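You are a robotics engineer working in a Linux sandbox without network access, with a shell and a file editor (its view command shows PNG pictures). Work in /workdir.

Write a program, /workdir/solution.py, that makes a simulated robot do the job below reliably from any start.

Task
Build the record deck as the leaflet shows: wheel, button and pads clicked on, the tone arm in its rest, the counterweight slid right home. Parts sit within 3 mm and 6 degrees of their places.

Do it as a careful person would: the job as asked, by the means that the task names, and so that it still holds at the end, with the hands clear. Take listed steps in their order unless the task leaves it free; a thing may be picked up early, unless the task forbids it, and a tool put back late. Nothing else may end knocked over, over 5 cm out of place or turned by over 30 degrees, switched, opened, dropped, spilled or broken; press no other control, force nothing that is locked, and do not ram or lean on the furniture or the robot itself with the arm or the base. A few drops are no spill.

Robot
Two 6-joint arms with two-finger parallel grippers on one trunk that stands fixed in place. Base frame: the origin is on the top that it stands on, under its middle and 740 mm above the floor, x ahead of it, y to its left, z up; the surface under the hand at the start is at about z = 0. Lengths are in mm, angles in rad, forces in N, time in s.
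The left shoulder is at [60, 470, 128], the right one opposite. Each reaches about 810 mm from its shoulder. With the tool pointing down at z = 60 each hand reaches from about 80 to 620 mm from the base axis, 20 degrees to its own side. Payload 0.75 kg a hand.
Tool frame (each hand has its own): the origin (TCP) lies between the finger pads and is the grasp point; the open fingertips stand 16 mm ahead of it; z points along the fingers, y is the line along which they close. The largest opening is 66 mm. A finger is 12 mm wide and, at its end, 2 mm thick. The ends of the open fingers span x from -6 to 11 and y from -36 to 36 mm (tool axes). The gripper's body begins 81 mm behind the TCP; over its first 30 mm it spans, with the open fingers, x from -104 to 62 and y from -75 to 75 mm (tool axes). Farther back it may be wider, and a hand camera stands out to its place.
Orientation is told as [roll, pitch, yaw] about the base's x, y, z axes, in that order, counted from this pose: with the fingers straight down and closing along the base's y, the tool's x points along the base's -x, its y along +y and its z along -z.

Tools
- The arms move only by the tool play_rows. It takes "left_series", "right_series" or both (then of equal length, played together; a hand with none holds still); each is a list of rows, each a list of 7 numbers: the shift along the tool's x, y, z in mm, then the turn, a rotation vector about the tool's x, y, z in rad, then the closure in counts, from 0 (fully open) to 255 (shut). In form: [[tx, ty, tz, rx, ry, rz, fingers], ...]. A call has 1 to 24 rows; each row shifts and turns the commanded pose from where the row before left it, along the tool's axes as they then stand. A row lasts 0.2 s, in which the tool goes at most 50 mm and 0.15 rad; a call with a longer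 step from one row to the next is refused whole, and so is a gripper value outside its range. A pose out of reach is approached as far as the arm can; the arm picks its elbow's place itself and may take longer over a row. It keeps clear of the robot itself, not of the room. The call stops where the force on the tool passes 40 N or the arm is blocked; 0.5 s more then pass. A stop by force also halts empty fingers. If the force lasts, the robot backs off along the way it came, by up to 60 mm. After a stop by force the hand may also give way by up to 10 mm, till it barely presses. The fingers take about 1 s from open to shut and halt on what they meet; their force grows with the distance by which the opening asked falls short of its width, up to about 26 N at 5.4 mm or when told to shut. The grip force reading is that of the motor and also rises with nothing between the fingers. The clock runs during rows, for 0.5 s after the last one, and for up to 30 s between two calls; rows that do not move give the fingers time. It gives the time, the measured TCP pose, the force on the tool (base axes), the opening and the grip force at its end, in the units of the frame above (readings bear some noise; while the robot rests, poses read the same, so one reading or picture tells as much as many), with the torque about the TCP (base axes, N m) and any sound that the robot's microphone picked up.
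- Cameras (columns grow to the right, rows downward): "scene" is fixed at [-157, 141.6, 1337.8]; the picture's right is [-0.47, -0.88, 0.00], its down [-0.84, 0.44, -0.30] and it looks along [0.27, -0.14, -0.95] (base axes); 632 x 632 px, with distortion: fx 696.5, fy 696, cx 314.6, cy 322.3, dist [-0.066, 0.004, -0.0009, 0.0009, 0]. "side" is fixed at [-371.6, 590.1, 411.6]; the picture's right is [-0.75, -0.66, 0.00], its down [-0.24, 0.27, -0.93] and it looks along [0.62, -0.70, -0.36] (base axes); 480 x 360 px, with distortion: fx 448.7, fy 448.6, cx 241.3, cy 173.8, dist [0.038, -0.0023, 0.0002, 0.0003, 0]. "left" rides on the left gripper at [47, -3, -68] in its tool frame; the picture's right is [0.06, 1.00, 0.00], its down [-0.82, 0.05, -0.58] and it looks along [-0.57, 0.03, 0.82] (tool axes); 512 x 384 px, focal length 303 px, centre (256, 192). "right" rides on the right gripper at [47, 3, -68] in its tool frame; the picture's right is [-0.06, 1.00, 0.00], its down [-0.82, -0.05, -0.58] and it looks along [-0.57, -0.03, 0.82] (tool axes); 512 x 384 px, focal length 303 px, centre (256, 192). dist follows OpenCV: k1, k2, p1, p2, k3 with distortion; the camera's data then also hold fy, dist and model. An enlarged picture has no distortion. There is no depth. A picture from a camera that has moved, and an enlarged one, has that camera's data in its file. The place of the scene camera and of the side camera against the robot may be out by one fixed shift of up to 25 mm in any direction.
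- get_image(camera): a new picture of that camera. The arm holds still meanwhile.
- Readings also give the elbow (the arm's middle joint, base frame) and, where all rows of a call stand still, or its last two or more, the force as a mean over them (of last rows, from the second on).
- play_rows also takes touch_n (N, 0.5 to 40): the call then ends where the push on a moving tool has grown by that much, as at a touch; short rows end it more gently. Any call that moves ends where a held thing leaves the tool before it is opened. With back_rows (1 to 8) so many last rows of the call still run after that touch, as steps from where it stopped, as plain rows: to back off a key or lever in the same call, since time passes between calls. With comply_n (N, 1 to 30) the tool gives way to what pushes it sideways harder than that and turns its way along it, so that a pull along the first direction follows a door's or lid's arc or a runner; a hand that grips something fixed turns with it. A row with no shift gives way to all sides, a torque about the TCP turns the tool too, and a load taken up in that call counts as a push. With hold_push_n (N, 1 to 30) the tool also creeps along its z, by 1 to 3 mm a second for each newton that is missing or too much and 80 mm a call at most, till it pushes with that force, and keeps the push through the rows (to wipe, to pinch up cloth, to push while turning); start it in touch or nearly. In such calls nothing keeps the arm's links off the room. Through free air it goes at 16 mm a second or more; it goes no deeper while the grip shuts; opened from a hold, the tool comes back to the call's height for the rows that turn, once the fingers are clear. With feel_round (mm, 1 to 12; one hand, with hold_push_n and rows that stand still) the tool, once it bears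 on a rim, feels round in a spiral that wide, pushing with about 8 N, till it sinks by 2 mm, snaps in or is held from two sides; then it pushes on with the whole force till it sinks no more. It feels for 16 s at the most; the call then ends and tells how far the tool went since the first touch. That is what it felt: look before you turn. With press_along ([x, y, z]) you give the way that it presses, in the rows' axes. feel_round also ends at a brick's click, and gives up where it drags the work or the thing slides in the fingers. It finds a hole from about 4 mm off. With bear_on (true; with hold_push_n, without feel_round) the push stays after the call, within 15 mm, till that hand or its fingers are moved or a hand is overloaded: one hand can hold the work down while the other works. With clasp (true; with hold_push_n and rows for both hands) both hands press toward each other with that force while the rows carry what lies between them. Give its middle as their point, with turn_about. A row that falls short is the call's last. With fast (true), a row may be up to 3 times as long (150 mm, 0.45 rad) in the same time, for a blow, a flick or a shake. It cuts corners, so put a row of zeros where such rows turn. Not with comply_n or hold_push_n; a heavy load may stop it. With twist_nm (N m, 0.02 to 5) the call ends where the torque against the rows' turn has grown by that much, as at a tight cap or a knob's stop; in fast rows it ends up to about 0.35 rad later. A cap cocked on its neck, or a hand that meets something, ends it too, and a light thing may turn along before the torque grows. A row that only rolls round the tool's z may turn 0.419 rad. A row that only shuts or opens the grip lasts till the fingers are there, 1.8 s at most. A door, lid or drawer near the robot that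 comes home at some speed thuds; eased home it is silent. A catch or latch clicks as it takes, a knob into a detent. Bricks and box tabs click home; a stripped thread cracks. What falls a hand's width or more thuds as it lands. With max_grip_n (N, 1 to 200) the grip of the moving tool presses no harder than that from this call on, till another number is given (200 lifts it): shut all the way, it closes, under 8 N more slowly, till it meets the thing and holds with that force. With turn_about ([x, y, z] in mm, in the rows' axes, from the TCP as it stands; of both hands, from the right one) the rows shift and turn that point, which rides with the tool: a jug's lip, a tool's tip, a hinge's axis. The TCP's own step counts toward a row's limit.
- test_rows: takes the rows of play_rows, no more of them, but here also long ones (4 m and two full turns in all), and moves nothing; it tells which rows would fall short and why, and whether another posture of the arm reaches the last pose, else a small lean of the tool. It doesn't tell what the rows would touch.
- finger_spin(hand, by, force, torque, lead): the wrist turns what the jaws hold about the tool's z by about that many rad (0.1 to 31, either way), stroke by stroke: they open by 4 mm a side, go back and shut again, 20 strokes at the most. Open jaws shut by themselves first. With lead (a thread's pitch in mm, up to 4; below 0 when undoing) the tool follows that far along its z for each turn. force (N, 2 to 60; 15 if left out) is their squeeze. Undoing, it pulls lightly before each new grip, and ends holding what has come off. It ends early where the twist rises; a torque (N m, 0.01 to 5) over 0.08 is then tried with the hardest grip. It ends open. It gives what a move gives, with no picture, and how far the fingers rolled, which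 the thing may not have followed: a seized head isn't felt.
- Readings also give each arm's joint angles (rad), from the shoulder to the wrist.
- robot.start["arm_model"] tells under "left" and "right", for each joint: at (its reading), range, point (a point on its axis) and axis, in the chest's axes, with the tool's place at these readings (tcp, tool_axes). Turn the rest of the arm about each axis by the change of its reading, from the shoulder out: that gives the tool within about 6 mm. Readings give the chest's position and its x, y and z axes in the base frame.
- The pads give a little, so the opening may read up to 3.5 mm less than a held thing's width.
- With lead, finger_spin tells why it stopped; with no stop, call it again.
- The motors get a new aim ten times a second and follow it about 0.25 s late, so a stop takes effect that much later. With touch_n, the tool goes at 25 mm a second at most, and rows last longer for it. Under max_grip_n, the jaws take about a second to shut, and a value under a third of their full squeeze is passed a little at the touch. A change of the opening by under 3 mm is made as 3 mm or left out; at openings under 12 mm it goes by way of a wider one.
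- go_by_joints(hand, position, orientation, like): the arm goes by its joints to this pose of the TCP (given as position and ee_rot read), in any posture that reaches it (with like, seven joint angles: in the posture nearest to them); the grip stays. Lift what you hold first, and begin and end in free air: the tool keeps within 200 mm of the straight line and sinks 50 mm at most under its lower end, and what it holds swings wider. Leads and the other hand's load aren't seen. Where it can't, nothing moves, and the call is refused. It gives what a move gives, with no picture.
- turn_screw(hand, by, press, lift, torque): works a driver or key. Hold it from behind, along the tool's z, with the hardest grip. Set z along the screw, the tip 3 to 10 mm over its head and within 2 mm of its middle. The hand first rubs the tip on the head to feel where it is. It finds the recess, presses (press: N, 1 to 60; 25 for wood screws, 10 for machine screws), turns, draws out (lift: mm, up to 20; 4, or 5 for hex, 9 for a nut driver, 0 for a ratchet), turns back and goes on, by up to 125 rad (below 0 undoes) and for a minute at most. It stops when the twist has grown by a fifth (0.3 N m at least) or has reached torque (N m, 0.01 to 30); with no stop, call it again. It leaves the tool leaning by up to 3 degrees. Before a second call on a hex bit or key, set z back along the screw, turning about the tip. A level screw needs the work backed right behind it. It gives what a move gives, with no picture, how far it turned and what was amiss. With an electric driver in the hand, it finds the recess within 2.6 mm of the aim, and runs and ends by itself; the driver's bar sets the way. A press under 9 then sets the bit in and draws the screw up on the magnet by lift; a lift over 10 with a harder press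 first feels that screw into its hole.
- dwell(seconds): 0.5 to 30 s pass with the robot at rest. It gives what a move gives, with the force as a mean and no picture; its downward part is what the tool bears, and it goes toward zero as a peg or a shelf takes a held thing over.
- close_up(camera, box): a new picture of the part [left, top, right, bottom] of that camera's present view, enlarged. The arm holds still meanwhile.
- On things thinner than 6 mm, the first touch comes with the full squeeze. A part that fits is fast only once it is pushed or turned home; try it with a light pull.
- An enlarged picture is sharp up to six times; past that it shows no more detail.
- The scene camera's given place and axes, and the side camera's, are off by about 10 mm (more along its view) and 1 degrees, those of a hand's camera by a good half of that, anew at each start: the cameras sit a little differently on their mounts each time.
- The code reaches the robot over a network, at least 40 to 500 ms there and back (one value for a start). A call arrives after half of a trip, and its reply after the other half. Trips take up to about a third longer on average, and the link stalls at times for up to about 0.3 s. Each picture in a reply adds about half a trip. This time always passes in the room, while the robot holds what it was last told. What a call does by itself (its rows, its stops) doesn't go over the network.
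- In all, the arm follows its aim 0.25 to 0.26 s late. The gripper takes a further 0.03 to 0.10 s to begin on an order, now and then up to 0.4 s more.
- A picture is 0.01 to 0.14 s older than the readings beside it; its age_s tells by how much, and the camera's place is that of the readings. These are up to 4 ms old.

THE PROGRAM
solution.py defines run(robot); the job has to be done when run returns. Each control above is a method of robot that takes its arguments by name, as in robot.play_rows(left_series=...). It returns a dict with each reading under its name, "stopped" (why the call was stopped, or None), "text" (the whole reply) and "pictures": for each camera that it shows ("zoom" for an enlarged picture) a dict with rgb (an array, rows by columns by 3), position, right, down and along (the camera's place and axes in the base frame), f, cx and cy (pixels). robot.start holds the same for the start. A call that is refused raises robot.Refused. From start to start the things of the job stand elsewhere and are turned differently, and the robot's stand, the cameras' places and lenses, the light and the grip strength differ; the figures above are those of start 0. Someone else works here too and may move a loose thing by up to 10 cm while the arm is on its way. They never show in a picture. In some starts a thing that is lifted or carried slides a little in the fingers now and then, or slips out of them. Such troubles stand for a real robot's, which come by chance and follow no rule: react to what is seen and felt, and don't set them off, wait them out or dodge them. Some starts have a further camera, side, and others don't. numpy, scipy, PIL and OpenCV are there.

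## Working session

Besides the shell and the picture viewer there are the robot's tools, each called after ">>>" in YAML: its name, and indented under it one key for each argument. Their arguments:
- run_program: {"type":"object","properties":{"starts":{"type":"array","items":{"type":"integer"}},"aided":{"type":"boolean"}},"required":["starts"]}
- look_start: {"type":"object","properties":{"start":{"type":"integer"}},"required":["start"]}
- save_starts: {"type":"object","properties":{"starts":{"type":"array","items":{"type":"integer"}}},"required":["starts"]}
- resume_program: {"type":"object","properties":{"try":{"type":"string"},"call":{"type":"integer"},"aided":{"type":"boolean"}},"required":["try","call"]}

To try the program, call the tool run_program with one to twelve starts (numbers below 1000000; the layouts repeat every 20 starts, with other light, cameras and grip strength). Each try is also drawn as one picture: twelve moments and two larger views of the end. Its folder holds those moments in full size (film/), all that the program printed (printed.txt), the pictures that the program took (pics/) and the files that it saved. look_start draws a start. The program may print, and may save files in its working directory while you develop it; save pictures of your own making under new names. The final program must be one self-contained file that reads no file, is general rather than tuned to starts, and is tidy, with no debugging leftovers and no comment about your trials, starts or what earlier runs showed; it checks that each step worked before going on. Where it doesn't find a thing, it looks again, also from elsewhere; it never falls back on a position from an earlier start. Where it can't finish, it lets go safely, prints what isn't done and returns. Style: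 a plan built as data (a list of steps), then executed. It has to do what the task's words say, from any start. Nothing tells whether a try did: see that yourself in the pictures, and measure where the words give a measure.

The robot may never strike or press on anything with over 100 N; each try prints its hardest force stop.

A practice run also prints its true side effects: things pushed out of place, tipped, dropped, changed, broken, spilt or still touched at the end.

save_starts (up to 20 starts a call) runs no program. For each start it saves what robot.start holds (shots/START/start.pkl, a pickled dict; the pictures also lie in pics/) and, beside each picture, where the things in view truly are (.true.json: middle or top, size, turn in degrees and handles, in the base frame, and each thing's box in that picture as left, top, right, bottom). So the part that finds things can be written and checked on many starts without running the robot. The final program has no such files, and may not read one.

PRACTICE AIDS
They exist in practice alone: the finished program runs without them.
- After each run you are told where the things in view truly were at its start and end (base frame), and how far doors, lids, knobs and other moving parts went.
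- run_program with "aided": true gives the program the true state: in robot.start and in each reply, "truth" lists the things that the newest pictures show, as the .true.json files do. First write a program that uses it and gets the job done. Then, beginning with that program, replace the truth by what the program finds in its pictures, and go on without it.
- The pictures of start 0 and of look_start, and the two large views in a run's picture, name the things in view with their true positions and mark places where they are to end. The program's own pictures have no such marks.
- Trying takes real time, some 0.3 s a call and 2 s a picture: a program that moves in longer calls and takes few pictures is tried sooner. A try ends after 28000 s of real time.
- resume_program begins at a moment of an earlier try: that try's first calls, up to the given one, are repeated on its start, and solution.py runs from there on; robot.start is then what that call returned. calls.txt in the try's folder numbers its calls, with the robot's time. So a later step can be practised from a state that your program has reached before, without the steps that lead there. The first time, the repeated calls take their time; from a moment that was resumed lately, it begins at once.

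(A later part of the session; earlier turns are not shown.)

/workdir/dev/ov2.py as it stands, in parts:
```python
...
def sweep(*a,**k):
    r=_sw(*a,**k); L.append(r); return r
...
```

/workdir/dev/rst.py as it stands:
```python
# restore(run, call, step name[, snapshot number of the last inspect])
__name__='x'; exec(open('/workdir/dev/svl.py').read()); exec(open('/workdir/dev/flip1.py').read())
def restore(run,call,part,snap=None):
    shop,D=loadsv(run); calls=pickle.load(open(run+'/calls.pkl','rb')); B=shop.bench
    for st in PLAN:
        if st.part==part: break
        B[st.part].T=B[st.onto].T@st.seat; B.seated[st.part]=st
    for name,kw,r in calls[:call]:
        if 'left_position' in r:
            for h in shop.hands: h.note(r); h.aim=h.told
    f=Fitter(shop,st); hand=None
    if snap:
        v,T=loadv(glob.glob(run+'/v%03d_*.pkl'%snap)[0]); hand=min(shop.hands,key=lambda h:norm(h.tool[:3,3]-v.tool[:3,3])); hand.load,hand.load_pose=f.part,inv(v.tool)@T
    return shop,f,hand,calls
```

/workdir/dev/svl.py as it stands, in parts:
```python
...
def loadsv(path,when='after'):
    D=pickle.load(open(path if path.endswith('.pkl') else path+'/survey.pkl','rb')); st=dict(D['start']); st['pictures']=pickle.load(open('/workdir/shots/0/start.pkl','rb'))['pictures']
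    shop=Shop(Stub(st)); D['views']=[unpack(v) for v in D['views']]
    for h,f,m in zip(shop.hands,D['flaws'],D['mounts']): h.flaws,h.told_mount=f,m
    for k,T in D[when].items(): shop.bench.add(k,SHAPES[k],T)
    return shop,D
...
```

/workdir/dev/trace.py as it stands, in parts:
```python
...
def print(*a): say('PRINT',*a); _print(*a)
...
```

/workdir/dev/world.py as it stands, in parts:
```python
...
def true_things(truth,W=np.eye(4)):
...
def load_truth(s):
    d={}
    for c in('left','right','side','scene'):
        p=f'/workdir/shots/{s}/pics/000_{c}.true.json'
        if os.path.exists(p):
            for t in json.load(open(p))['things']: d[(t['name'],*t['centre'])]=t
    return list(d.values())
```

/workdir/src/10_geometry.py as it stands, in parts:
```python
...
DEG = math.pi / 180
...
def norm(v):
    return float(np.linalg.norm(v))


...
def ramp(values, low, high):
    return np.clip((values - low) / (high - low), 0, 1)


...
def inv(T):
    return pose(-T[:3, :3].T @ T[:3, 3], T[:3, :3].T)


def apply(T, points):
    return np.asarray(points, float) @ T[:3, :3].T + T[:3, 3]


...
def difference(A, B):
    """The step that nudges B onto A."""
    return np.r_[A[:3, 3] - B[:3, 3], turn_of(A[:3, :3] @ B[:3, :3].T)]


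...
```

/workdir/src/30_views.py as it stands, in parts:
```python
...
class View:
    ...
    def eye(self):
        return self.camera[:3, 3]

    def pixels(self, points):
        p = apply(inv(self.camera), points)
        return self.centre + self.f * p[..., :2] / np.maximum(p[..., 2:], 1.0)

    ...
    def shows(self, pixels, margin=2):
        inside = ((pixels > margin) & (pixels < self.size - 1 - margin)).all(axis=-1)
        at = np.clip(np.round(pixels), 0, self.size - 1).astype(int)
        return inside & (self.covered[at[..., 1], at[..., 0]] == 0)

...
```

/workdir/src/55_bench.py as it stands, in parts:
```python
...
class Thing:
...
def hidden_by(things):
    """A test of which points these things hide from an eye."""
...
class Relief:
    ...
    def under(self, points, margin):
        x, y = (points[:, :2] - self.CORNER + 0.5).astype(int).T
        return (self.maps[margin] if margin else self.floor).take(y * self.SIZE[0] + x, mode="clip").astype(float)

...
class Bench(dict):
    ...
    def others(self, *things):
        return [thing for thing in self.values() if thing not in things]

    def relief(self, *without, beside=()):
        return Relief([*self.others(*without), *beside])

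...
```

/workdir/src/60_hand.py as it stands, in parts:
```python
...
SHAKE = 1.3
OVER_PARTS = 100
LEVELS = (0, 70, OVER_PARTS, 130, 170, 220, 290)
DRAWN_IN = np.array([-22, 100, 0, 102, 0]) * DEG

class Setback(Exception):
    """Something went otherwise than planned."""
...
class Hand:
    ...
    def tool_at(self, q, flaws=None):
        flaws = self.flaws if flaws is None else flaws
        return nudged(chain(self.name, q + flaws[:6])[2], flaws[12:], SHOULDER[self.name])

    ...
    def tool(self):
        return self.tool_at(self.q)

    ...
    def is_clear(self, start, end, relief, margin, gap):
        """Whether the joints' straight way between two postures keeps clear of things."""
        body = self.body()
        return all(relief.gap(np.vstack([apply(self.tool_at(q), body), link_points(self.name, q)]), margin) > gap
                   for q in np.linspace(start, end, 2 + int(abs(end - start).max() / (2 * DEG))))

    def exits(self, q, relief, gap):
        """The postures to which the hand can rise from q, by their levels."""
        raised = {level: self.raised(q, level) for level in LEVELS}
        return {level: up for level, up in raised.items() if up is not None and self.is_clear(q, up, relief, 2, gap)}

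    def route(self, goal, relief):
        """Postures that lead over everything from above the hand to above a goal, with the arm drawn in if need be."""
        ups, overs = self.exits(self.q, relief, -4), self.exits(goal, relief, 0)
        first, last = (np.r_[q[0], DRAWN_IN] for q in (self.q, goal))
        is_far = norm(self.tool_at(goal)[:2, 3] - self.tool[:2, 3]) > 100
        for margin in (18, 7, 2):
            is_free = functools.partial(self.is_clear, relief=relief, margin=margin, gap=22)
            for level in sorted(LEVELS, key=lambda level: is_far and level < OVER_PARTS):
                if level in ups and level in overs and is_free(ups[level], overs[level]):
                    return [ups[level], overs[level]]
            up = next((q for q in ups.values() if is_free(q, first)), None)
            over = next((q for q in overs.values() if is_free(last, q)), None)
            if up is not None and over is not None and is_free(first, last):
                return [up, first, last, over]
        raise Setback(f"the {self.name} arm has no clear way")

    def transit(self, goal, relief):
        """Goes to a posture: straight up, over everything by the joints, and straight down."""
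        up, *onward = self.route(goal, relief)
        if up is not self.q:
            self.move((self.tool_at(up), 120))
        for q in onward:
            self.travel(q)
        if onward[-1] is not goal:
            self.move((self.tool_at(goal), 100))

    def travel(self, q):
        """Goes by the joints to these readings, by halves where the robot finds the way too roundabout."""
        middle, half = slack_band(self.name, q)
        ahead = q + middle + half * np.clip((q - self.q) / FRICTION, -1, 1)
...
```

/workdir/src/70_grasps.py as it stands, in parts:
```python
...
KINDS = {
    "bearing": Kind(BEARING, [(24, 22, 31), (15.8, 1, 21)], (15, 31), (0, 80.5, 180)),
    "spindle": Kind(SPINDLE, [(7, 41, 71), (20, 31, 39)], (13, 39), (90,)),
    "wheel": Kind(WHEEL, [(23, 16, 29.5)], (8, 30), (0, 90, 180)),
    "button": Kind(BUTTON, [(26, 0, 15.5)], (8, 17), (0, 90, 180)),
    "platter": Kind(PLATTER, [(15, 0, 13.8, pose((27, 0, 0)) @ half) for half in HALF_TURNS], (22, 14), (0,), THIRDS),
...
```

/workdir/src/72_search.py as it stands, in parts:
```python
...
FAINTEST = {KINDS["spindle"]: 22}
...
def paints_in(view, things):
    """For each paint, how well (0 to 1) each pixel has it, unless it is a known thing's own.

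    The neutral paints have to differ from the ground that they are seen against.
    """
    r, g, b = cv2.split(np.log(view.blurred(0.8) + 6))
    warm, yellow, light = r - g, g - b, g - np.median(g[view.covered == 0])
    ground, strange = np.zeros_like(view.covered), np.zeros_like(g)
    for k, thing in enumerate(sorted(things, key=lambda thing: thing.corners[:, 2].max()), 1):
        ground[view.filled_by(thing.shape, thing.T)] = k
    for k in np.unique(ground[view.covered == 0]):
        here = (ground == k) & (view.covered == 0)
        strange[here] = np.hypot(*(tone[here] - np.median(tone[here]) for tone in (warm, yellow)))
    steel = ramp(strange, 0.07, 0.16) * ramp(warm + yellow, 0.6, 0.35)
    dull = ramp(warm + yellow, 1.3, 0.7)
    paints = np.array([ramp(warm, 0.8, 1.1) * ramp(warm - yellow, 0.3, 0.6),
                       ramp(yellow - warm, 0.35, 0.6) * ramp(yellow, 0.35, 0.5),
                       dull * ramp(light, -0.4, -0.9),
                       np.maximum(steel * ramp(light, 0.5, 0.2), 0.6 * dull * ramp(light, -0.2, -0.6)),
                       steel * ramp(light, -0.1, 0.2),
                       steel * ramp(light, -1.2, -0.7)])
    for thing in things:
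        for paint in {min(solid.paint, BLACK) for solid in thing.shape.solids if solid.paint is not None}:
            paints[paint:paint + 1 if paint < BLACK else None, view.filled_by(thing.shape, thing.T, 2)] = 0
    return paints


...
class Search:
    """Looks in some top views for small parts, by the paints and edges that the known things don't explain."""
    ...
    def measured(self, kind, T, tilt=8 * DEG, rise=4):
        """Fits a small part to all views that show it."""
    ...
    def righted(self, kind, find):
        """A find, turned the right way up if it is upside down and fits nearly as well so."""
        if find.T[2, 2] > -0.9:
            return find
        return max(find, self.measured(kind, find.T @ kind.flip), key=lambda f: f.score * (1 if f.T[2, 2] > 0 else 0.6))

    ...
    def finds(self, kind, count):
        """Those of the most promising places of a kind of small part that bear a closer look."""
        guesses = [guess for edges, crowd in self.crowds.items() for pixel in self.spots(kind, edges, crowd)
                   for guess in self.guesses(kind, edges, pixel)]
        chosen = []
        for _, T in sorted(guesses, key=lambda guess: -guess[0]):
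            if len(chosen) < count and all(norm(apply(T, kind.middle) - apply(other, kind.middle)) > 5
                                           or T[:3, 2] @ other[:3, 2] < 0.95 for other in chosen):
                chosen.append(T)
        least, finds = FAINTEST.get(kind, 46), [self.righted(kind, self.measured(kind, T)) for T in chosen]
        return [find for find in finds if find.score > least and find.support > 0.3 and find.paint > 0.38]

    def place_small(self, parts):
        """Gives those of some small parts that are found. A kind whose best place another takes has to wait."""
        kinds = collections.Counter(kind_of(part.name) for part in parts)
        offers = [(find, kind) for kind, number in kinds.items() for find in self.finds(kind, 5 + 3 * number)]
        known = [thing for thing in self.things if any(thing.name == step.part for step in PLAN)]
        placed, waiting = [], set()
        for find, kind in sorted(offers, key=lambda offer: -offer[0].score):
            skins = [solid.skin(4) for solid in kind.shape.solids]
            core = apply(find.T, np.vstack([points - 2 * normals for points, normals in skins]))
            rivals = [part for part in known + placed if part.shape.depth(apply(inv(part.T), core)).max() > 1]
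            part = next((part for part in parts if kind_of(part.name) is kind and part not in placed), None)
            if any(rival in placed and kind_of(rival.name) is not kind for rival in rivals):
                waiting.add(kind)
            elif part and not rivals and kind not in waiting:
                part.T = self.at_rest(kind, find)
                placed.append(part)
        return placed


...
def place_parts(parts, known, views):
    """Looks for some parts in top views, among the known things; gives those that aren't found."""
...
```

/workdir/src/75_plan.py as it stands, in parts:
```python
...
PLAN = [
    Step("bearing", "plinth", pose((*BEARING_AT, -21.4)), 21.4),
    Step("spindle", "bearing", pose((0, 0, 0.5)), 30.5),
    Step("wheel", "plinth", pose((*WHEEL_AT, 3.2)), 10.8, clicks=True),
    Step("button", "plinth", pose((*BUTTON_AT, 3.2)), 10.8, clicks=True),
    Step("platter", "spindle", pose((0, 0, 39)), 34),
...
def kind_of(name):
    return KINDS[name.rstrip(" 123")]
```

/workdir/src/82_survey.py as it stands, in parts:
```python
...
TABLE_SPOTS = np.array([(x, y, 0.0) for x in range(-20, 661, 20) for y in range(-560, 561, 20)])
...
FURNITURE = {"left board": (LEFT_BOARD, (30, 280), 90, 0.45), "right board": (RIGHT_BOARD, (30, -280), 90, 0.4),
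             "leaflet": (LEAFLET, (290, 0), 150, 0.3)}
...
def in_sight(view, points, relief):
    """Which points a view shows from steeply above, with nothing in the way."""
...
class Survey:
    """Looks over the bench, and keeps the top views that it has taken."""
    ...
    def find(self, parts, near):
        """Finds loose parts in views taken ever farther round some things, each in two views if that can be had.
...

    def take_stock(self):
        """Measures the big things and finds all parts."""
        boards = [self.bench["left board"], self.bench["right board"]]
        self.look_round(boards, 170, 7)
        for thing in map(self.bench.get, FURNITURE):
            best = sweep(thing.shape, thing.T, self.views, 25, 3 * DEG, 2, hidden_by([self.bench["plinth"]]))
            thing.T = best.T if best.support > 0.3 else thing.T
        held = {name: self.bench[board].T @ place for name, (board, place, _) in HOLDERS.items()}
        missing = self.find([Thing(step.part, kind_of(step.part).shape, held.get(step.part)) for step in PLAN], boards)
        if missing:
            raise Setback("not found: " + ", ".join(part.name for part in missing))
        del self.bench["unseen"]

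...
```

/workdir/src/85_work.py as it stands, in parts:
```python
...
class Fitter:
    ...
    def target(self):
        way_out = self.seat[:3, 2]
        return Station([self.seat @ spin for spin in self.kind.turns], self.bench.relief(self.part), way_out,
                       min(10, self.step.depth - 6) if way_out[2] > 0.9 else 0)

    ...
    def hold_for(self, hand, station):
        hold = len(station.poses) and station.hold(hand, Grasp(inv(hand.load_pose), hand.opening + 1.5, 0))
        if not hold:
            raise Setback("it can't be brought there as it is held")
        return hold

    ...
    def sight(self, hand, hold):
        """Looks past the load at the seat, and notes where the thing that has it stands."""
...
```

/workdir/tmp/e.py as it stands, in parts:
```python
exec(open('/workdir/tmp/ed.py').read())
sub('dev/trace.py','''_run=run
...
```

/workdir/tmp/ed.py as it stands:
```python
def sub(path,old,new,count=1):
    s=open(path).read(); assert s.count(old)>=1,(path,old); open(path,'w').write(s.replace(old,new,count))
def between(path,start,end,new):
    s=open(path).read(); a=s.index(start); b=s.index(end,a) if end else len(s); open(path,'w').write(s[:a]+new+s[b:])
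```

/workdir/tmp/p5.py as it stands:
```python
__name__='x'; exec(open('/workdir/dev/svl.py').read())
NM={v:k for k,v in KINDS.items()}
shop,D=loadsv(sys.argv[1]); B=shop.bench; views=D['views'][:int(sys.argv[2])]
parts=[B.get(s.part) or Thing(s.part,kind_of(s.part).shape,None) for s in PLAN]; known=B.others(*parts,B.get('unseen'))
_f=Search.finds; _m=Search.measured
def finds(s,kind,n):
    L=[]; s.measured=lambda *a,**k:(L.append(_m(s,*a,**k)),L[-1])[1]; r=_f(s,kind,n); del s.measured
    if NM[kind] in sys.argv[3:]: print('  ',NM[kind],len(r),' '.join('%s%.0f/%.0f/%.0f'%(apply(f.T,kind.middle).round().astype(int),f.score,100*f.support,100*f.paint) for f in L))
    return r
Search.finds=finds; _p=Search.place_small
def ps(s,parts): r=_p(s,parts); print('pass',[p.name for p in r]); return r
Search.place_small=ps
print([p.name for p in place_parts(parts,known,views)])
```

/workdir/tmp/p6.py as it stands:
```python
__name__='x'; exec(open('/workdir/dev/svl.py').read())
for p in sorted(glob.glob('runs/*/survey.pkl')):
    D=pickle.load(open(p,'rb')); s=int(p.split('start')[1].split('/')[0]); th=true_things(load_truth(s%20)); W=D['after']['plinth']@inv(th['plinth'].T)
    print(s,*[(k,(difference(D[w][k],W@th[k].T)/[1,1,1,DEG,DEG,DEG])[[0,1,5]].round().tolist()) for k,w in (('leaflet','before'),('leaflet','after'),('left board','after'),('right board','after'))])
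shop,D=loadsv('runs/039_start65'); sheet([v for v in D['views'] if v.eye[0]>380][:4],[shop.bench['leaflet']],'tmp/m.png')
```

```bash
cd /workdir; cp -r src src_bak_ctx10; cat > tmp/e1.py <<'E'
exec(open('/workdir/tmp/ed.py').read())
between('src/60_hand.py','    def route(self','    def transit(self','''    def route(self, goal, relief):
        """Postures that lead over everything from above the hand to above a goal, with the arm drawn in if need be."""
        ups, overs = self.exits(self.q, relief, -4), self.exits(goal, relief, 0)
        is_far = norm(self.tool_at(goal)[:2, 3] - self.tool[:2, 3]) > 100
        for margin in (18, 7, 2):
            is_free = functools.partial(self.is_clear, relief=relief, margin=margin, gap=22)
            for level in sorted(LEVELS, key=lambda level: is_far and level < OVER_PARTS):
                if level in ups and level in overs and is_free(ups[level], overs[level]):
                    return [ups[level], overs[level]]
            stops = set(itertools.product((self.q[0], goal[0], goal[0] / 2, self.q[0] / 2), (0, self.q[5], goal[5])))
            ways = [[up] for up in ups.values()]
            for way in ways:
                over = next((q for q in overs.values() if len(way) > 1 and is_free(way[-1], q)), None)
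                if over is not None:
                    return way + [over]
                for waist, spin in sorted(stops, key=lambda stop: norm(stop - goal[[0, 5]])):
                    if is_free(way[-1], np.r_[waist, DRAWN_IN, spin]):
                        stops.remove((waist, spin))
                        ways.append(way + [np.r_[waist, DRAWN_IN, spin]])
        raise Setback(f"the {self.name} arm has no clear way")

''')
sub('src/60_hand.py','DRAWN_IN = np.array([-22, 100, 0, 102, 0]) * DEG','DRAWN_IN = np.array([-22, 100, 0, 102]) * DEG')
E
python3 tmp/e1.py; cat > tmp/p8.py <<'E'
exec(open('/workdir/dev/rst.py').read())
import time
shop,f,h,calls=restore('runs/039_start72',136,'bearing',5)
hold=f.hold_for(h,f.target())
def transit(goal,relief):
    t=time.time(); r=h.route(goal,relief); print(time.time()-t)
    for q in r: print((q/DEG).round(),h.tool_at(q)[:3,3].round())
    sys.exit()
h.transit=transit; shop.park=lambda *a:0
f.sight(h,hold)
E
cat dev/svl.py | head -30; python3 tmp/p8.py
```

```text
exec(open('/workdir/dev/lib.py').read()); exec(open('/workdir/dev/world.py').read())
def unpack(d):
    rgb=cv2.imdecode(d['rgb'],1); v=View(dict(rgb=rgb,f=d['f'],cx=d['centre'][0]+.5,cy=d['centre'][1]+.5,position=d['camera'][:3,3],right=d['camera'][:3,0],down=d['camera'][:3,1],along=d['camera'][:3,2]))
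    v.covered=np.unpackbits(d['covered'])[:v.covered.size].reshape(v.covered.shape).copy(); return v
SHAPES={'plinth':PLINTH,'post':POST,'left base':ARM_BASE,'right base':ARM_BASE,'unseen':Shape(ANY_PART),**{k:v[0] for k,v in FURNITURE.items()},**{s.part:kind_of(s.part).shape for s in PLAN}}
class Stub:
    def __init__(s,start): s.start=start
def loadsv(path,when='after'):
    D=pickle.load(open(path if path.endswith('.pkl') else path+'/survey.pkl','rb')); st=dict(D['start']); st['pictures']=pickle.load(open('/workdir/shots/0/start.pkl','rb'))['pictures']
    shop=Shop(Stub(st)); D['views']=[unpack(v) for v in D['views']]
    for h,f,m in zip(shop.hands,D['flaws'],D['mounts']): h.flaws,h.told_mount=f,m
    for k,T in D[when].items(): shop.bench.add(k,SHAPES[k],T)
    return shop,D
def sheet(views,things,out,cols=4,side=384):
    ims=[]
    for v in views:
        im=draw(v,[(t.shape,t.T) for t in things if t.name not in('unseen','post','left base','right base')],step=1.5); im[v.covered>0]//=3
        k=side/max(im.shape[:2]); im=cv2.resize(im,None,fx=k,fy=k,interpolation=cv2.INTER_AREA); o=np.zeros((side,side,3),np.uint8); o[:im.shape[0],:im.shape[1]]=im[:side,:side]; ims.append(o)
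    ims+=[ims[0]*0]*(-len(ims)%cols); cv2.imwrite(out,np.vstack([np.hstack(ims[i:i+cols]) for i in range(0,len(ims),cols)]))
if __name__=='__main__':
    shop,D=loadsv(sys.argv[1]); sheet(D['views'],shop.bench.values(),'tmp/o.png')
    for v in D['views']: print(v.eye.round(),v.size)
1.2272136211395264
[104.  11. 118. -36.  68. 125.] [  93. -136.   67.]
[ 52. -22. 100.   0. 102. -75.] [ 210. -291.  290.]
[ 88.  45.  53. -38.  92. -75.] [205.  48. 111.]
```

```bash
cd /workdir; cat > tmp/e1.py <<'E'
exec(open('/workdir/tmp/ed.py').read())
between('src/60_hand.py','    def exits(self','    def transit(self','''    def exits(self, q, relief, gap):
        """The postures to which the hand can rise from q, by their levels."""
        raised = {level: self.raised(q, level) for level in LEVELS}
        return {level: up for level, up in raised.items() if up is not None and self.is_clear(q, up, relief, 2, gap)}

    def route(self, goal, relief):
        """Postures that lead over everything from above the hand to above a goal."""
        ups, overs = self.exits(self.q, relief, -4), self.exits(goal, relief, 0)
        is_near = norm(self.tool_at(goal)[:2, 3] - self.tool[:2, 3]) < 100
        for margin in (18, 7, 2):
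            is_free = functools.partial(self.is_clear, relief=relief, margin=margin, gap=22)
            for level in sorted(LEVELS) if is_near else LEVELS:
                if level in ups and level in overs and is_free(ups[level], overs[level]):
                    return [ups[level], overs[level]]
            way = self.detour(ups.values(), overs.values(), goal, is_free)
            if way:
                return way
        raise Setback(f"the {self.name} arm has no clear way")

    def detour(self, ups, overs, goal, is_free):
        """A way from one of some postures to one of some others by the fewest stops with the arm drawn in, or None."""
        stops = set(itertools.product((self.q[0], self.q[0] / 2, goal[0] / 2, goal[0]), (self.q[5], 0, goal[5])))
        ways = [[up] for up in ups]
        for way in ways:
            over = next((q for q in overs if len(way) > 1 and is_free(way[-1], q)), None)
            if over is not None:
                return way + [over]
            for waist, spin in sorted(stops, key=lambda stop: norm(stop - (self.q + goal)[[0, 5]] / 2)):
                if is_free(way[-1], np.r_[waist, DRAWN_IN, spin]):
                    stops.remove((waist, spin))
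                    ways.append(way + [np.r_[waist, DRAWN_IN, spin]])
        return None

''')
sub('src/60_hand.py','''OVER_PARTS = 100
LEVELS = (0, 70, OVER_PARTS, 130, 170, 220, 290)''','''LEVELS = (100, 130, 170, 220, 290, 70, 0)''')
E
python3 tmp/e1.py; grep -n OVER_PARTS src/*; python3 tmp/p8.py; python3 tmp/p6.py
```

```text
1.1499111652374268
[104.   5. 114. -34.  76. 119.] [  93. -136.  120.]
[ 52. -22. 100.   0. 102.   0.] [ 210. -291.  290.]
[ 88.  44.  50. -38.  95. -77.] [205.  48. 131.]
41 ('leaflet', [-8.0, -2.0, 0.0]) ('leaflet', [1.0, 1.0, 0.0]) ('left board', [0.0, 1.0, -0.0]) ('right board', [0.0, 0.0, -0.0])
43 ('leaflet', [-8.0, -3.0, 0.0]) ('leaflet', [-0.0, 0.0, 0.0]) ('left board', [-1.0, 1.0, 0.0]) ('right board', [1.0, -0.0, 0.0])
44 ('leaflet', [2.0, -4.0, -0.0]) ('leaflet', [-0.0, -0.0, 0.0]) ('left board', [-0.0, 1.0, 0.0]) ('right board', [-0.0, 0.0, -0.0])
45 ('leaflet', [-8.0, -2.0, -1.0]) ('leaflet', [-1.0, -0.0, -0.0]) ('left board', [-0.0, 0.0, -0.0]) ('right board', [0.0, 0.0, -1.0])
48 ('leaflet', [5.0, 1.0, -0.0]) ('leaflet', [0.0, 1.0, -0.0]) ('left board', [-0.0, 1.0, 0.0]) ('right board', [-0.0, -1.0, -0.0])
51 ('leaflet', [-4.0, 1.0, 0.0]) ('leaflet', [0.0, -1.0, 0.0]) ('left board', [-0.0, -0.0, 0.0]) ('right board', [-0.0, -0.0, 0.0])
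55 ('leaflet', [3.0, 1.0, 0.0]) ('leaflet', [1.0, -1.0, -0.0]) ('left board', [0.0, 0.0, 0.0]) ('right board', [0.0, -1.0, -0.0])
59 ('leaflet', [-2.0, -2.0, -0.0]) ('leaflet', [0.0, 1.0, 0.0]) ('left board', [-1.0, 0.0, 0.0]) ('right board', [0.0, 0.0, 0.0])
63 ('leaflet', [-4.0, 0.0, -0.0]) ('leaflet', [-1.0, -0.0, -0.0]) ('left board', [-0.0, 0.0, 0.0]) ('right board', [-0.0, -0.0, -0.0])
64 ('leaflet', [0.0, 3.0, -0.0]) ('leaflet', [-0.0, -0.0, -0.0]) ('left board', [-0.0, 1.0, 0.0]) ('right board', [-1.0, 0.0, -0.0])
65 ('leaflet', [-8.0, -39.0, 1.0]) ('leaflet', [-8.0, -39.0, 1.0]) ('left board', [-1.0, 1.0, -0.0]) ('right board', [1.0, 0.0, -0.0])
68 ('leaflet', [4.0, -1.0, -0.0]) ('leaflet', [1.0, 1.0, 0.0]) ('left board', [-1.0, 1.0, 0.0]) ('right board', [0.0, -1.0, -0.0])
72 ('leaflet', [3.0, 1.0, -0.0]) ('leaflet', [0.0, -1.0, 0.0]) ('left board', [0.0, 0.0, -0.0]) ('right board', [-0.0, -1.0, 0.0])
78 ('leaflet', [1.0, -4.0, -1.0]) ('leaflet', [0.0, 0.0, -0.0]) ('left board', [43.0, -3.0, 0.0]) ('right board', [53.0, -3.0, -1.0])
```

```bash
cd /workdir; cat > tmp/p9.py <<'E'
__name__='x'; exec(open('/workdir/dev/svl.py').read())
import time
for p in sorted(glob.glob('runs/*/survey.pkl'))[int(sys.argv[1]):]:
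    shop,D=loadsv(p,'before'); s=int(p.split('start')[1].split('/')[0]); th=true_things(load_truth(s%20)); W=D['after']['plinth']@inv(th['plinth'].T)
    views=D['views'][:7]; out=[]; t=time.process_time()
    for k in FURNITURE:
        thing=shop.bench[k]; hid=hidden_by([shop.bench['plinth']])
        rough=sweep(thing.shape,thing.T,views,90,5*DEG,4,hid)
        best=max((sweep(thing.shape,T,views,12,2*DEG,2,hid) for T in (thing.T,rough.T)),key=lambda f:f.evidence)
        e=lambda T:(difference(T,W@th[k].T)/[1,1,1,DEG,DEG,DEG])[[0,1,5]].round().astype(int).tolist()
        out.append('%s %s>%s>%s %.2f'%(k[:4],e(thing.T),e(rough.T),e(best.T),best.support))
    print(s,*out,'%.0fs'%(time.process_time()-t))
E
python3 tmp/p9.py 6; head -c 900 runs/039_start78/log.txt
```

```text
55 left [0, 0, 0]>[0, 0, 0]>[0, 0, 0] 0.45 righ [0, 1, 0]>[0, -1, 0]>[0, -1, 0] 0.48 leaf [3, 1, 0]>[3, 1, 0]>[3, 1, 0] 0.00 19s
59 left [0, -2, 0]>[-1, 0, 0]>[-1, 0, 0] 0.48 righ [0, 2, 0]>[0, 0, 0]>[0, 0, 0] 0.55 leaf [-2, -2, 0]>[-2, -2, 0]>[-2, -2, 0] 0.00 18s
63 left [0, -3, 0]>[0, 0, 0]>[0, 0, 0] 0.53 righ [-1, 6, 0]>[0, -1, 0]>[0, 0, 0] 0.46 leaf [-4, 0, 0]>[-4, 0, 0]>[-4, 0, 0] 0.00 17s
64 left [0, -3, 0]>[0, 1, 0]>[0, 1, 0] 0.43 righ [0, 4, 0]>[-1, 0, 0]>[0, 0, 0] 0.62 leaf [0, 3, 0]>[0, 3, 0]>[0, 3, 0] 0.00 16s
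65 left [4, -3, -1]>[0, 1, 0]>[-1, 1, 0] 0.40 righ [4, -17, 0]>[1, 0, 0]>[1, 0, 0] 0.57 leaf [-8, -39, 1]>[-8, -39, 1]>[-8, -39, 1] 0.00 18s
68 left [1, -1, 0]>[-1, 1, 0]>[-1, 1, 0] 0.45 righ [1, 1, 0]>[0, -1, 0]>[0, -1, 0] 0.56 leaf [4, -1, 0]>[4, -1, 0]>[4, -1, 0] 0.00 19s
72 left [1, 0, 0]>[0, 0, 0]>[0, 0, 0] 0.52 righ [1, 1, 0]>[0, -1, 0]>[0, -1, 0] 0.49 leaf [3, 1, 0]>[3, 1, 0]>[3, 1, 0] 0.00 18s
78 left [65, -17, 0]>[0, 0, 0]>[0, 0, 0] 0.52 righ [53, -3, -1]>[0, 0, 1]>[0, 0, 1] 0.49 leaf [1, -4, -1]>[9, -6, 0]>[23, -3, -2] 0.44 19s
cal [1.1 0.4 1.8 1.6 1.9 1.7 1.9 1.3 1.2 0.9 0.7 0.7 1.2 1.3] []
place_parts 7 views; missing ['bearing', 'pad 3', 'weight'] 41s spindle(265.8 -422.0 44.2) wheel(165.0 -348.3 12.2) button(327.1 -279.4 20.3) platter(344.2 239.8 34.2) pad 1(209.1 341.8 17.9) pad 2(195.3 190.9 17.1) rest(390.5 -240.5 31.3) pillar(282.8 -239.9 44.6) tone arm(338.5 -381.9 32.7)
place_parts 10 views; missing ['pad 3'] 30s bearing(95.8 -227.1 18.2) spindle(265.8 -422.0 44.2) wheel(165.1 -348.4 12.4) button(327.1 -280.6 20.6) platter(344.2 239.9 34.4) pad 1(209.9 341.9 17.8) pad 2(194.9 190.4 17.5) rest(390.4 -240.8 31.6) pillar(282.8 -240.0 44.6) tone arm(338.5 -381.8 32.7) weight(416.6 -273.2 20.9)
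place_parts 14 views; missing [] 39s bearing(96.1 -227.6 18.8) spindle(266.0 -422.0 44.8) wheel(167.9 -350.6 16.5) button(327.1 -280.6 20.6) platter(344.2 239.9 34.3) pad 1(209.7 342.0 17.5) pad 2(194.8 190.2 17.3) 
```

```bash
cd /workdir; sed -i 's|    views=D\[.views.\]\[:7\]; out=\[\]|    views=D["views"][:7]; [setattr(v,"covered",cv2.dilate(np.uint8(v.rgb.max(2)==0),np.ones((7,7)))) for v in views]; out=[]|; s|for k in FURNITURE:|for k in ["leaflet"]:|' tmp/p9.py; python3 tmp/p9.py 0
```

```text
41 leaf [-8, -2, 0]>[2, 1, 0]>[1, 1, 0] 0.42 6s
43 leaf [-8, -3, 0]>[0, 0, 0]>[0, 0, 0] 0.46 4s
44 leaf [2, -4, 0]>[0, 0, 0]>[0, 0, 0] 0.40 3s
45 leaf [-8, -2, -1]>[-1, 0, 0]>[-1, 0, 0] 0.47 5s
48 leaf [5, 1, 0]>[0, 1, 0]>[0, 1, 0] 0.49 8s
51 leaf [-4, 1, 0]>[2, -1, 1]>[0, -1, 0] 0.50 4s
55 leaf [3, 1, 0]>[1, -1, 0]>[1, -1, 0] 0.50 6s
59 leaf [-2, -2, 0]>[0, 1, 0]>[0, 1, 0] 0.47 4s
63 leaf [-4, 0, 0]>[-1, 0, 0]>[-1, 0, 0] 0.54 4s
64 leaf [0, 3, 0]>[-1, 0, 0]>[-1, 0, 0] 0.42 4s
65 leaf [-8, -39, 1]>[1, -16, 0]>[1, -7, 0] 0.31 5s
68 leaf [4, -1, 0]>[0, 0, 0]>[0, 0, 0] 0.45 8s
72 leaf [3, 1, 0]>[0, -1, 0]>[0, -1, 0] 0.46 5s
78 leaf [1, -4, -1]>[0, 0, 0]>[0, 0, -1] 0.41 8s
```

```bash
cd /workdir; cat > tmp/e1.py <<'E'
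exec(open('/workdir/tmp/ed.py').read())
sub('src/82_survey.py','''        for thing in map(self.bench.get, FURNITURE):
            best = sweep(thing.shape, thing.T, self.views, 25, 3 * DEG, 2, hidden_by([self.bench["plinth"]]))
            thing.T = best.T if best.support > 0.3 else thing.T
''','''        self.measure_furniture()
''')
sub('src/82_survey.py','''    def take_stock(self):''','''    def measure_furniture(self):
        for thing in map(self.bench.get, FURNITURE):
            T = thing.T
            for reach, yaw, step in ((90, 5, 4), (25, 1.5, 3), (10, 1, 2)):
                T, support, *_ = sweep(thing.shape, T, self.views, reach, yaw * DEG, step, hidden_by([self.bench["plinth"]]))
            thing.T = T if support > 0.28 else thing.T

    def take_stock(self):''')
E
python3 tmp/e1.py; cat dev/sv4.py; cat > dev/sv5.py <<'E'
# re-do furniture, save fixed surveys as tmp/sv<start>.pkl
__name__='x'; exec(open('/workdir/dev/svl.py').read())
def pack(v): return dict(rgb=cv2.imencode('.png',v.rgb)[1],covered=np.packbits(v.covered),f=v.f,centre=v.centre,camera=v.camera)
for p in sys.argv[1:]:
    shop,D=loadsv(p,'before'); s=int(p.split('start')[1].split('/')[0]); th=true_things(load_truth(s%20)); W=D['after']['plinth']@inv(th['plinth'].T)
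    for v in D['views']: v.covered=cv2.dilate(np.uint8(v.rgb.max(2)==0),np.ones((7,7)))
    S=Survey(shop); S.views=D['views'][:7]; S.measure_furniture()
    print(s,len(D['views']),*[(difference(shop.bench[k].T,W@th[k].T)/[1,1,1,DEG,DEG,DEG])[[0,1,5]].round().astype(int).tolist() for k in FURNITURE])
    D['after'].update({k:shop.bench[k].T for k in FURNITURE}); D['views']=[pack(v) for v in D['views']]
    pickle.dump(D,open('tmp/sv%d.pkl'%s,'wb'))
E
(python3 dev/sv5.py runs/039_start{65,78,72}/survey.pkl &  python3 dev/sv5.py runs/039_start{63,64,68}/survey.pkl; wait)
```

```text
__name__='x'; exec(open('/workdir/dev/svl.py').read())
import resource
_ar=Search.at_rest
def ar(s,kind,f): T=_ar(s,kind,f); TR.append((NM[kind],f,T is not f.T)); return T
Search.at_rest=ar; NM={v:k for k,v in KINDS.items()}
for path in sys.argv[1:]:
    shop,D=loadsv(path); B=shop.bench; TR=[]; t0=time.time()
    parts=[B.get(s.part) or Thing(s.part,kind_of(s.part).shape,None) for s in PLAN]; known=B.others(*parts,B.get('unseen')); views=D['views'][:11]
    miss=place_parts(parts,known,views); t1=time.time()-t0
    th=true_things(load_truth(int(path.split('start')[1])%20)); W=B['plinth'].T@inv(th['plinth'].T)
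    err={p.name:min(norm(apply(p.T,kind_of(p.name).middle)-apply(W@t.T,kind_of(p.name).middle)) for n,t in th.items() if n[:5]==p.name[:5] or n[:3]==p.name[:3]=='pad') for p in parts if p not in miss}
    print(path[5:],'miss',[p.name for p in miss],'%.0fs'%t1,'err',{k:round(e,1) for k,e in err.items() if e>2.5},'tilt',{p.name:round(angle_between(p.T[:3,2],Z)/DEG) for p in parts if p not in miss and p.T[2,2]<.999})
    print('   true ',' '.join('%s %.0f/%.0f/%.0f%s'%(k[:3],f.score,100*f.support,100*f.paint,'' if r else '!') for k,f,r in TR))
    S=Search(known+[p for p in parts if p not in miss],views); _m=S.measured; out=[]
    for k,K in KINDS.items():
        if k in HOLDERS: continue
        L=[]; S.measured=lambda *a,**kw:(L.append(_m(*a,**kw)),L[-1])[1]; S.finds(K,8)
        L=[f for f in L if f.paint>.25]
        if L: f=max(L,key=lambda f:f.score); out.append('%s %.0f/%.0f/%.0f'%(k[:3],f.score,100*f.support,100*f.paint)+(str(f.T[:3,3].round()) if f.score>30 else ''))
    print('   false',' '.join(out))
    pickle.dump({**D,'views':[],'after':{t.name:t.T for t in known+[p for p in parts if p not in miss]}},open('tmp/bench%s.pkl'%path.split('start')[1],'wb'))
print(resource.getrusage(resource.RUSAGE_SELF).ru_maxrss/1024,'MB')
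63 9 [0, 0, 0] [0, 0, 0] [-1, 0, 0]
64 10 [0, 1, 0] [0, 0, 0] [9, 0, 0]
68 13 [-1, 1, 0] [0, -1, 0] [0, 0, 0]
65 18 [0, 1, 0] [1, 0, 0] [0, 0, 0]
78 14 [0, 0, 0] [0, 0, 1] [0, 0, -1]
72 14 [0, 0, 0] [0, -1, 0] [0, -1, 0]
```

```bash
cd /workdir; cat > tmp/e1.py <<'E'
exec(open('/workdir/tmp/ed.py').read())
between('src/82_survey.py','    def measure_furniture(self):','    def take_stock(self):','''    def measure(self, thing):
        """Fits a board or the leaflet to the views, in which it may lie far from where it seemed to be."""
        swept = functools.partial(sweep, thing.shape, views=self.views, hidden=hidden_by([self.bench["plinth"]]))
        rough = swept(swept(thing.T, reach=90, yaw=5 * DEG, step=4).T, reach=25, yaw=DEG, step=3).T
        best = max((swept(T, reach=14, yaw=1.5 * DEG, step=2) for T in (thing.T, rough)), key=lambda f: f.evidence)
        thing.T = best.T if best.support > 0.28 else thing.T

''')
sub('src/82_survey.py','''        self.measure_furniture()
''','''        for name in FURNITURE:
            self.measure(self.bench[name])
''')
E
python3 tmp/e1.py; sed -i 's/S.measure_furniture()/[S.measure(shop.bench[k]) for k in FURNITURE]/' dev/sv5.py; (python3 dev/sv5.py runs/039_start{65,78}/survey.pkl &  python3 dev/sv5.py runs/039_start64/survey.pkl; python3 tmp/p5.py tmp/sv65.pkl 18 rest weight bearing | cut -c1-420; wait); grep place_parts runs/039_start65/log.txt | cut -c1-100; python3 - <<'E'
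__name__='x'; exec(open('/workdir/dev/svl.py').read())
shop,D=loadsv('tmp/sv65.pkl'); th=true_things(load_truth(5)); W=D['after']['plinth']@inv(th['plinth'].T)
for k in('rest','weight','bearing','spindle'): print(k,apply(W@th[k].T,KINDS[k].middle).round(),(W@th[k].T)[:3,2].round(2))
E
```

```text
64 10 [0, 1, 0] [0, 0, 0] [9, 0, 0]
65 18 [0, 1, 0] [1, 0, 0] [0, 0, 0]
78 14 [0, 0, 0] [0, 0, 1] [0, 0, -1]
   bearing 1 [ 223 -163   22]102/67/56 [ 495 -264   16]14/30/30 [ 226 -159   27]-15/19/34 [ 229 -150   19]-21/16/27 [ 233 -149   15]-10/19/26 [ 225 -159   18]10/29/40 [ 498 -265   15]-3/24/22 [ 498 -265   12]4/28/25
   rest 2 [ 442 -182   46]-19/21/52 [ 442 -184   44]104/40/72 [ 459 -173   38]-21/20/39 [ 338 -363   37]-40/14/27 [ 439 -187   44]308/64/72 [ 448 -175   40]-8/24/47 [ 446 -177   44]13/27/65 [ 202 -272   38]-15/22/43 [ 449 -173   26]-29/19/37 [ 319 -372   35]-39/19/53 [ 318 -372   35]-26/21/62
   weight 0 [ 501 -264    6]98/76/35 [ 231 -147   14]-9/20/32 [ 230 -148   16]-6/22/34 [ 230 -148   16]-5/22/34 [ 501 -264    6]98/76/35 [ 501 -264    6]98/76/35 [ 230 -150   17]-7/21/37 [ 229 -150   19]-6/21/33 [ 499 -264   11]12/32/31 [ 504 -264   14]14/36/22
pass ['pillar', 'rest', 'pad 1', 'button', 'pad 2', 'wheel', 'pad 3', 'spindle', 'bearing']
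   weight 0 [ 501 -264    6]98/76/35 [ 501 -264    6]98/76/35 [ 501 -264    6]98/76/35 [ 499 -264   11]12/32/31 [ 504 -264   14]14/36/22 [ 504 -264   14]13/36/22 [ 486 -265   13]10/35/21 [ 502 -264    5]75/64/35 [ 501 -264    6]100/76/36 [ 494 -270   10]2/27/25
pass []
['weight']
place_parts 7 views; missing ['bearing', 'rest'] 28s spindle(453.2 -77.0 9.2) wheel(208.7 -266.6 19.
place_parts 10 views; missing ['bearing', 'rest'] 38s spindle(453.3 -77.0 9.2) wheel(208.9 -266.6 19
place_parts 14 views; missing ['bearing', 'rest'] 52s spindle(453.3 -77.0 9.2) wheel(209.1 -266.6 20
place_parts 18 views; missing ['rest', 'weight'] 62s bearing(222.7 -163.7 19.8) spindle(453.3 -77.0 
place_parts 18 views; missing ['rest', 'weight'] 54s bearing(222.7 -163.7 19.8) spindle(453.3 -77.0 
rest [ 438. -187.   44.] [0. 0. 1.]
weight [ 501. -264.    6.] [0. 0. 1.]
bearing [ 222. -162.   24.] [0. 0. 1.]
spindle [453. -77.  10.] [ 1.    0.02 -0.  ]
```

```bash
cd /workdir; cat > tmp/p10.py <<'E'
__name__='x'; exec(open('/workdir/dev/svl.py').read())
shop,D=loadsv(sys.argv[1]); P=np.array([float(x) for x in sys.argv[2:5]]); B=shop.bench
known=[t for t in B.values() if t.name in FURNITURE or t.name=='plinth']
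ims=[]
for v in D['views']:
    p=v.pixels(P)
    if v.shows(p):
        r=int(35*v.f/(v.eye[2]-P[2])); x,y=p.astype(int); im=np.pad(v.rgb,((r,r),(r,r),(0,0)))[y:y+2*r,x:x+2*r]
        pa=np.pad(paints_in(v,known)[int(sys.argv[5])],r)[y:y+2*r,x:x+2*r]
        ims.append(np.vstack([cv2.resize(im[:,:,::-1],(200,200)),cv2.cvtColor(cv2.resize(np.uint8(pa*255),(200,200)),cv2.COLOR_GRAY2BGR)]))
        print(v.eye.round(),v.rgb[y,x+r//5],v.rgb[y+r//5,x],v.rgb[y,x-r//5])
cv2.imwrite('tmp/o.png',np.hstack(ims[:6]))
E
python3 tmp/p10.py tmp/sv65.pkl 501 -264 12 1
```

```text
[ 247. -305.  309.] [242 196  73] [239 193  59] [232 187  51]
[ 409. -253.  309.] [235 233 200] [230 231 204] [230 230 204]
[ 503. -316.  309.] [235 236 169] [236 236 146] [235 236 173]
```

View /workdir/tmp/o.png

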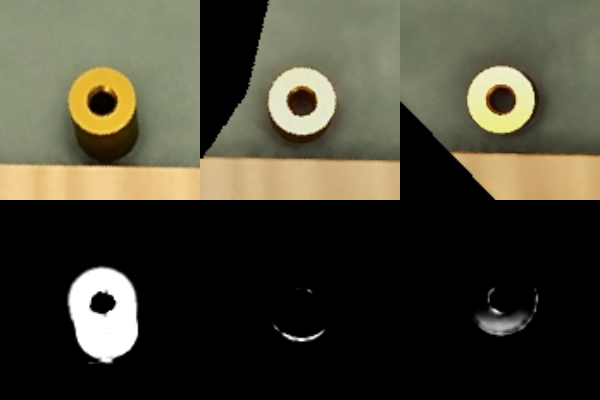

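```bash
cd /workdir; cat > tmp/e1.py <<'E'
exec(open('/workdir/tmp/ed.py').read())
sub('src/72_search.py','''    dull = ramp(warm + yellow, 1.3, 0.7)
''','''    dull = ramp(warm + yellow, 1.3, 0.7)
    glare = ramp(np.exp(g), 215, 232) * ramp(strange, 0.07, 0.16) * ramp(yellow - warm, 0.03, 0.1)
''')
sub('src/72_search.py','''                       ramp(yellow - warm, 0.35, 0.6) * ramp(yellow, 0.35, 0.5),''','''                       np.maximum(ramp(yellow - warm, 0.35, 0.6) * ramp(yellow, 0.35, 0.5), 0.55 * glare),''')
between('src/72_search.py','        chosen = []\n        for _, T in sorted(guesses','    def place_small(self','''        chosen = []
        for _, T in sorted(guesses, key=lambda guess: -guess[0]):
            ways = [(norm(apply(T, kind.middle) - apply(other, kind.middle)), T[:3, 2] @ other[:3, 2]) for other in chosen]
            if len(chosen) < count and sum(way < 25 for way, _ in ways) < 4 and all(way > 5 or like < 0.95 for way, like in ways):
                chosen.append(T)
        finds = sorted((self.measured(kind, T) for T in chosen), key=lambda find: -find.score)[:count // 2]
        finds = [self.righted(kind, max(find, self.measured(kind, find.T), key=lambda f: f.score)) for find in finds]
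        return [find for find in finds if find.score > FAINTEST.get(kind, 46) and find.support > 0.3 and find.paint > 0.38]

''')
sub('src/72_search.py','self.finds(kind, 5 + 3 * number)','self.finds(kind, 8 + 4 * number)')
E
python3 tmp/e1.py; for r in runs/036_start41 runs/037_start{43,44,45,48,51,55,59}; do cp $r/survey.pkl tmp/sv${r##*start}.pkl; done
cat > dev/sv4.py <<'E'
# sv4.py nviews start... : re-search saved surveys (tmp/sv<start>.pkl)
__name__='x'; exec(open('/workdir/dev/svl.py').read())
import resource
_ar=Search.at_rest
def ar(s,kind,f): T=_ar(s,kind,f); TR.append((NM[kind],f,T is not f.T)); return T
Search.at_rest=ar; NM={v:k for k,v in KINDS.items()}
for s in sys.argv[2:]:
    shop,D=loadsv('tmp/sv%s.pkl'%s); B=shop.bench; TR=[]; t0=time.process_time()
    parts=[B.get(s.part) or Thing(s.part,kind_of(s.part).shape,None) for s in PLAN]; known=B.others(*parts,B.get('unseen')); views=D['views'][:int(sys.argv[1])]
    miss=place_parts(parts,known,views); t1=time.process_time()-t0
    th=true_things(load_truth(int(s)%20)); W=B['plinth'].T@inv(th['plinth'].T)
    err={p.name:min(norm(apply(p.T,kind_of(p.name).middle)-apply(W@t.T,kind_of(p.name).middle)) for n,t in th.items() if n[:5]==p.name[:5] or n[:3]==p.name[:3]=='pad') for p in parts if p not in miss}
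    print(s,len(views),'miss',[p.name for p in miss],'%.0fs'%t1,'err',{k:round(e) for k,e in err.items() if e>3.5},'weak',' '.join('%s %.0f/%.0f/%.0f%s'%(k[:3],f.score,100*f.support,100*f.paint,'' if r else '!') for k,f,r in TR if f.score<80))
print(resource.getrusage(resource.RUSAGE_SELF).ru_maxrss/1024,'MB')
E
(python3 dev/sv4.py 10 41 43 44 45 48 51 55 > tmp/a.txt & python3 dev/sv4.py 10 59 63 64 65 68 72 78 > tmp/b.txt; wait); cat tmp/a.txt tmp/b.txt
```

```text
41 10 miss [] 47s err {} weak 
43 9 miss [] 41s err {} weak 
44 9 miss [] 36s err {} weak spi 61/46/64 but 58/41/92
45 10 miss [] 41s err {} weak pad 66/65/91 wei 64/59/57
48 10 miss [] 50s err {} weak 
51 10 miss [] 44s err {} weak 
55 9 miss [] 41s err {} weak bea 76/70/52
453.36328125 MB
59 10 miss [] 53s err {} weak spi 30/33/64
63 9 miss [] 37s err {} weak 
64 10 miss [] 43s err {'spindle': 4} weak pad 78/51/90
65 10 miss ['bearing'] 47s err {} weak 
68 10 miss [] 43s err {'spindle': 5, 'rest': 4} weak spi 71/39/62 pad 62/52/91 bea 56/50/55 res 53/35/74
72 10 miss ['bearing'] 52s err {} weak 
78 10 miss ['pad 3'] 44s err {} weak 
432.109375 MB
```

```bash
cd /workdir; (python3 dev/sv4.py 14 65 72 78 > tmp/a.txt & python3 tmp/p5.py tmp/sv65.pkl 10 bearing | cut -c1-600;  python3 tmp/p5.py tmp/sv72.pkl 10 bearing | cut -c1-600; wait); cat tmp/a.txt; python3 tmp/p10.py tmp/sv65.pkl 222 -162 24 1; cp tmp/o.png tmp/o1.png; python3 - <<'E'
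__name__='x'; exec(open('/workdir/dev/svl.py').read())
shop,D=loadsv('tmp/sv72.pkl'); th=true_things(load_truth(12)); W=D['after']['plinth']@inv(th['plinth'].T)
for k in('bearing',): print(k,apply(W@th[k].T,KINDS[k].middle).round(),(W@th[k].T)[:3,2].round(2))
E
```

```text
   bearing 0 [ 495 -264   16]19/32/47 [ 498 -265   15]-3/24/37 [ 499 -266    9]13/34/42 [ 476 -266   23]0/25/31 [ 373 -187   27]0/26/5 [ 376 -208   13]32/44/30 [ 374 -213   12]8/30/29 [ 371 -212   24]-4/23/27 [ 374 -213   24]-12/21/26 [ 206 -263   17]17/40/35 [ 371 -187   27]0/25/4 [467 415  16]-4/20/13 [ 376 -208   12]27/42/29 [ 496 -264   14]22/33/48 [ 207 -262   17]17/40/35 [ 499 -267    9]14/35/43 [ 374 -210    8]22/37/30 [ 372 -187   30]0/26/5 [ 373 -186   26]-0/24/4
pass ['rest', 'button', 'pillar', 'pad 1', 'pad 2', 'pad 3', 'wheel', 'spindle', 'weight']
   bearing 0 [ 373 -186   23]-0/25/5 [ 374 -209    9]4/29/34 [ 371 -211   24]-3/23/26 [ 376 -210   12]8/31/31 [ 374 -214   14]2/26/28 [ 371 -187   27]-0/25/4 [467 415  16]-4/20/13 [267 238  23]-6/18/13 [262 238  23]-6/18/13 [460 422  14]-10/14/17 [249 238  22]-5/19/13 [ 309 -190   26]0/25/5 [ 374 -211    7]0/73/1 [ 374 -211    7]1/74/2 [ 373 -212    9]12/34/33 [ 308 -190   26]0/26/6 [ 308 -188   19]-1/21/5 [ 371 -187   27]0/25/4 [ 372 -187   23]0/25/5 [ 374 -187   20]0/27/4
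pass []
['bearing']
   bearing 0 [ 402 -275   27]-26/20/47 [ 401 -272   25]-16/22/47 [ 201 -185   19]-10/22/61 [ 199 -187   17]14/29/66 [ 193 -192   23]26/33/64 [ 194 -194   17]2/26/63 [ 276 -277   20]1/25/24 [ 402 -278   24]-16/20/39 [ 406 -263   20]3/26/41 [ 273 -279   23]-14/19/25 [ 174 -348   26]-0/25/32 [ 274 -279   23]-3/22/21 [ 193 -192   24]29/33/64 [ 199 -187   18]17/30/66 [ 198 -185   19]3/27/53 [ 406 -263   19]12/28/42 [ 194 -194   17]4/26/63 [ 276 -277   19]1/26/25 [ 174 -348   26]-0/25/31 [ 172 -346   26]-4/21/25
pass ['spindle', 'pad 1', 'rest', 'pad 2', 'weight', 'pillar', 'wheel', 'button', 'pad 3']
   bearing 0 [ 201 -185   19]-10/22/61 [ 199 -187   17]14/29/66 [ 193 -192   23]26/33/64 [ 194 -194   17]2/26/63 [ 275 -279   20]1/26/26 [ 273 -279   23]-11/18/27 [ 274 -279   22]-1/25/23 [ 196 -186   41]13/32/41 [ 276 -280   26]-3/23/22 [427 167  20]-10/17/15 [ 185 -184   48]-2/23/24 [429 168  25]-15/10/15 [ 193 -192   24]29/33/64 [ 199 -187   18]17/30/66 [ 198 -185   19]3/27/53 [ 196 -185   39]16/34/43 [ 194 -194   17]4/26/63 [ 275 -279   20]2/27/26 [ 274 -278   21]-1/24/23
pass []
['bearing']
65 14 miss ['bearing'] 61s err {} weak 
72 14 miss [] 60s err {} weak 
78 14 miss [] 51s err {} weak pad 62/70/94
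439.1875 MB
[ 103. -403.  310.] [137  63   2] [61 44  5] [191 136  27]
[ 173. -167.  310.] [255 255 213] [255 255 198] [254 253 215]
bearing [ 192. -192.   14.] [ 0.98 -0.13 -0.14]
```

View /workdir/tmp/o1.png

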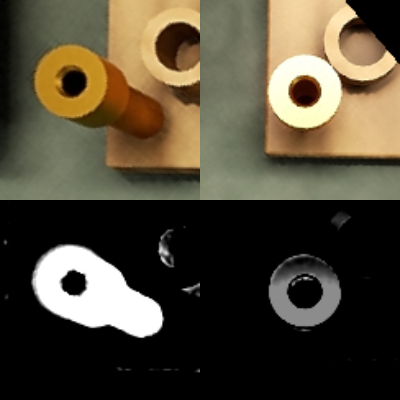

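```bash
cd /workdir; cat > tmp/p11.py <<'E'
__name__='x'; exec(open('/workdir/dev/svl.py').read())
rows=[]
for s in sys.argv[1:]:
    shop,D=loadsv('tmp/sv%s.pkl'%s); B=shop.bench; parts=[B.get(x.part) for x in PLAN]; rel=B.relief(B.get('unseen'),*parts)
    pts=TABLE_SPOTS+np.outer(rel.under(TABLE_SPOTS,0)+12,Z); ims=[]
    for n in (7,10,14,18):
        c=sum(in_sight(v,pts,rel).astype(int) for v in D['views'][:n]).reshape(35,57)
        im=np.array([(0,0,200),(0,200,200),(0,160,0),(0,90,0)],np.uint8)[np.minimum(c,3)][::-1,::-1]; im=cv2.resize(im,None,fx=5,fy=5,interpolation=0)
        px=lambda p:(int((570-p[1])/4),int((670-p[0])/4))
        for k in('plinth',*FURNITURE): cv2.polylines(im,[cv2.convexHull(np.array([px(p) for p in B[k].corners]))],True,(255,255,255))
        for v in D['views'][:n]: cv2.circle(im,px(v.eye),2,(0,0,0),-1)
        ims.append(im)
    rows.append(np.hstack(ims))
cv2.imwrite('tmp/o.png',np.vstack(rows))
E
python3 tmp/p11.py 65 72 78 63
```

```text
(no output)
```

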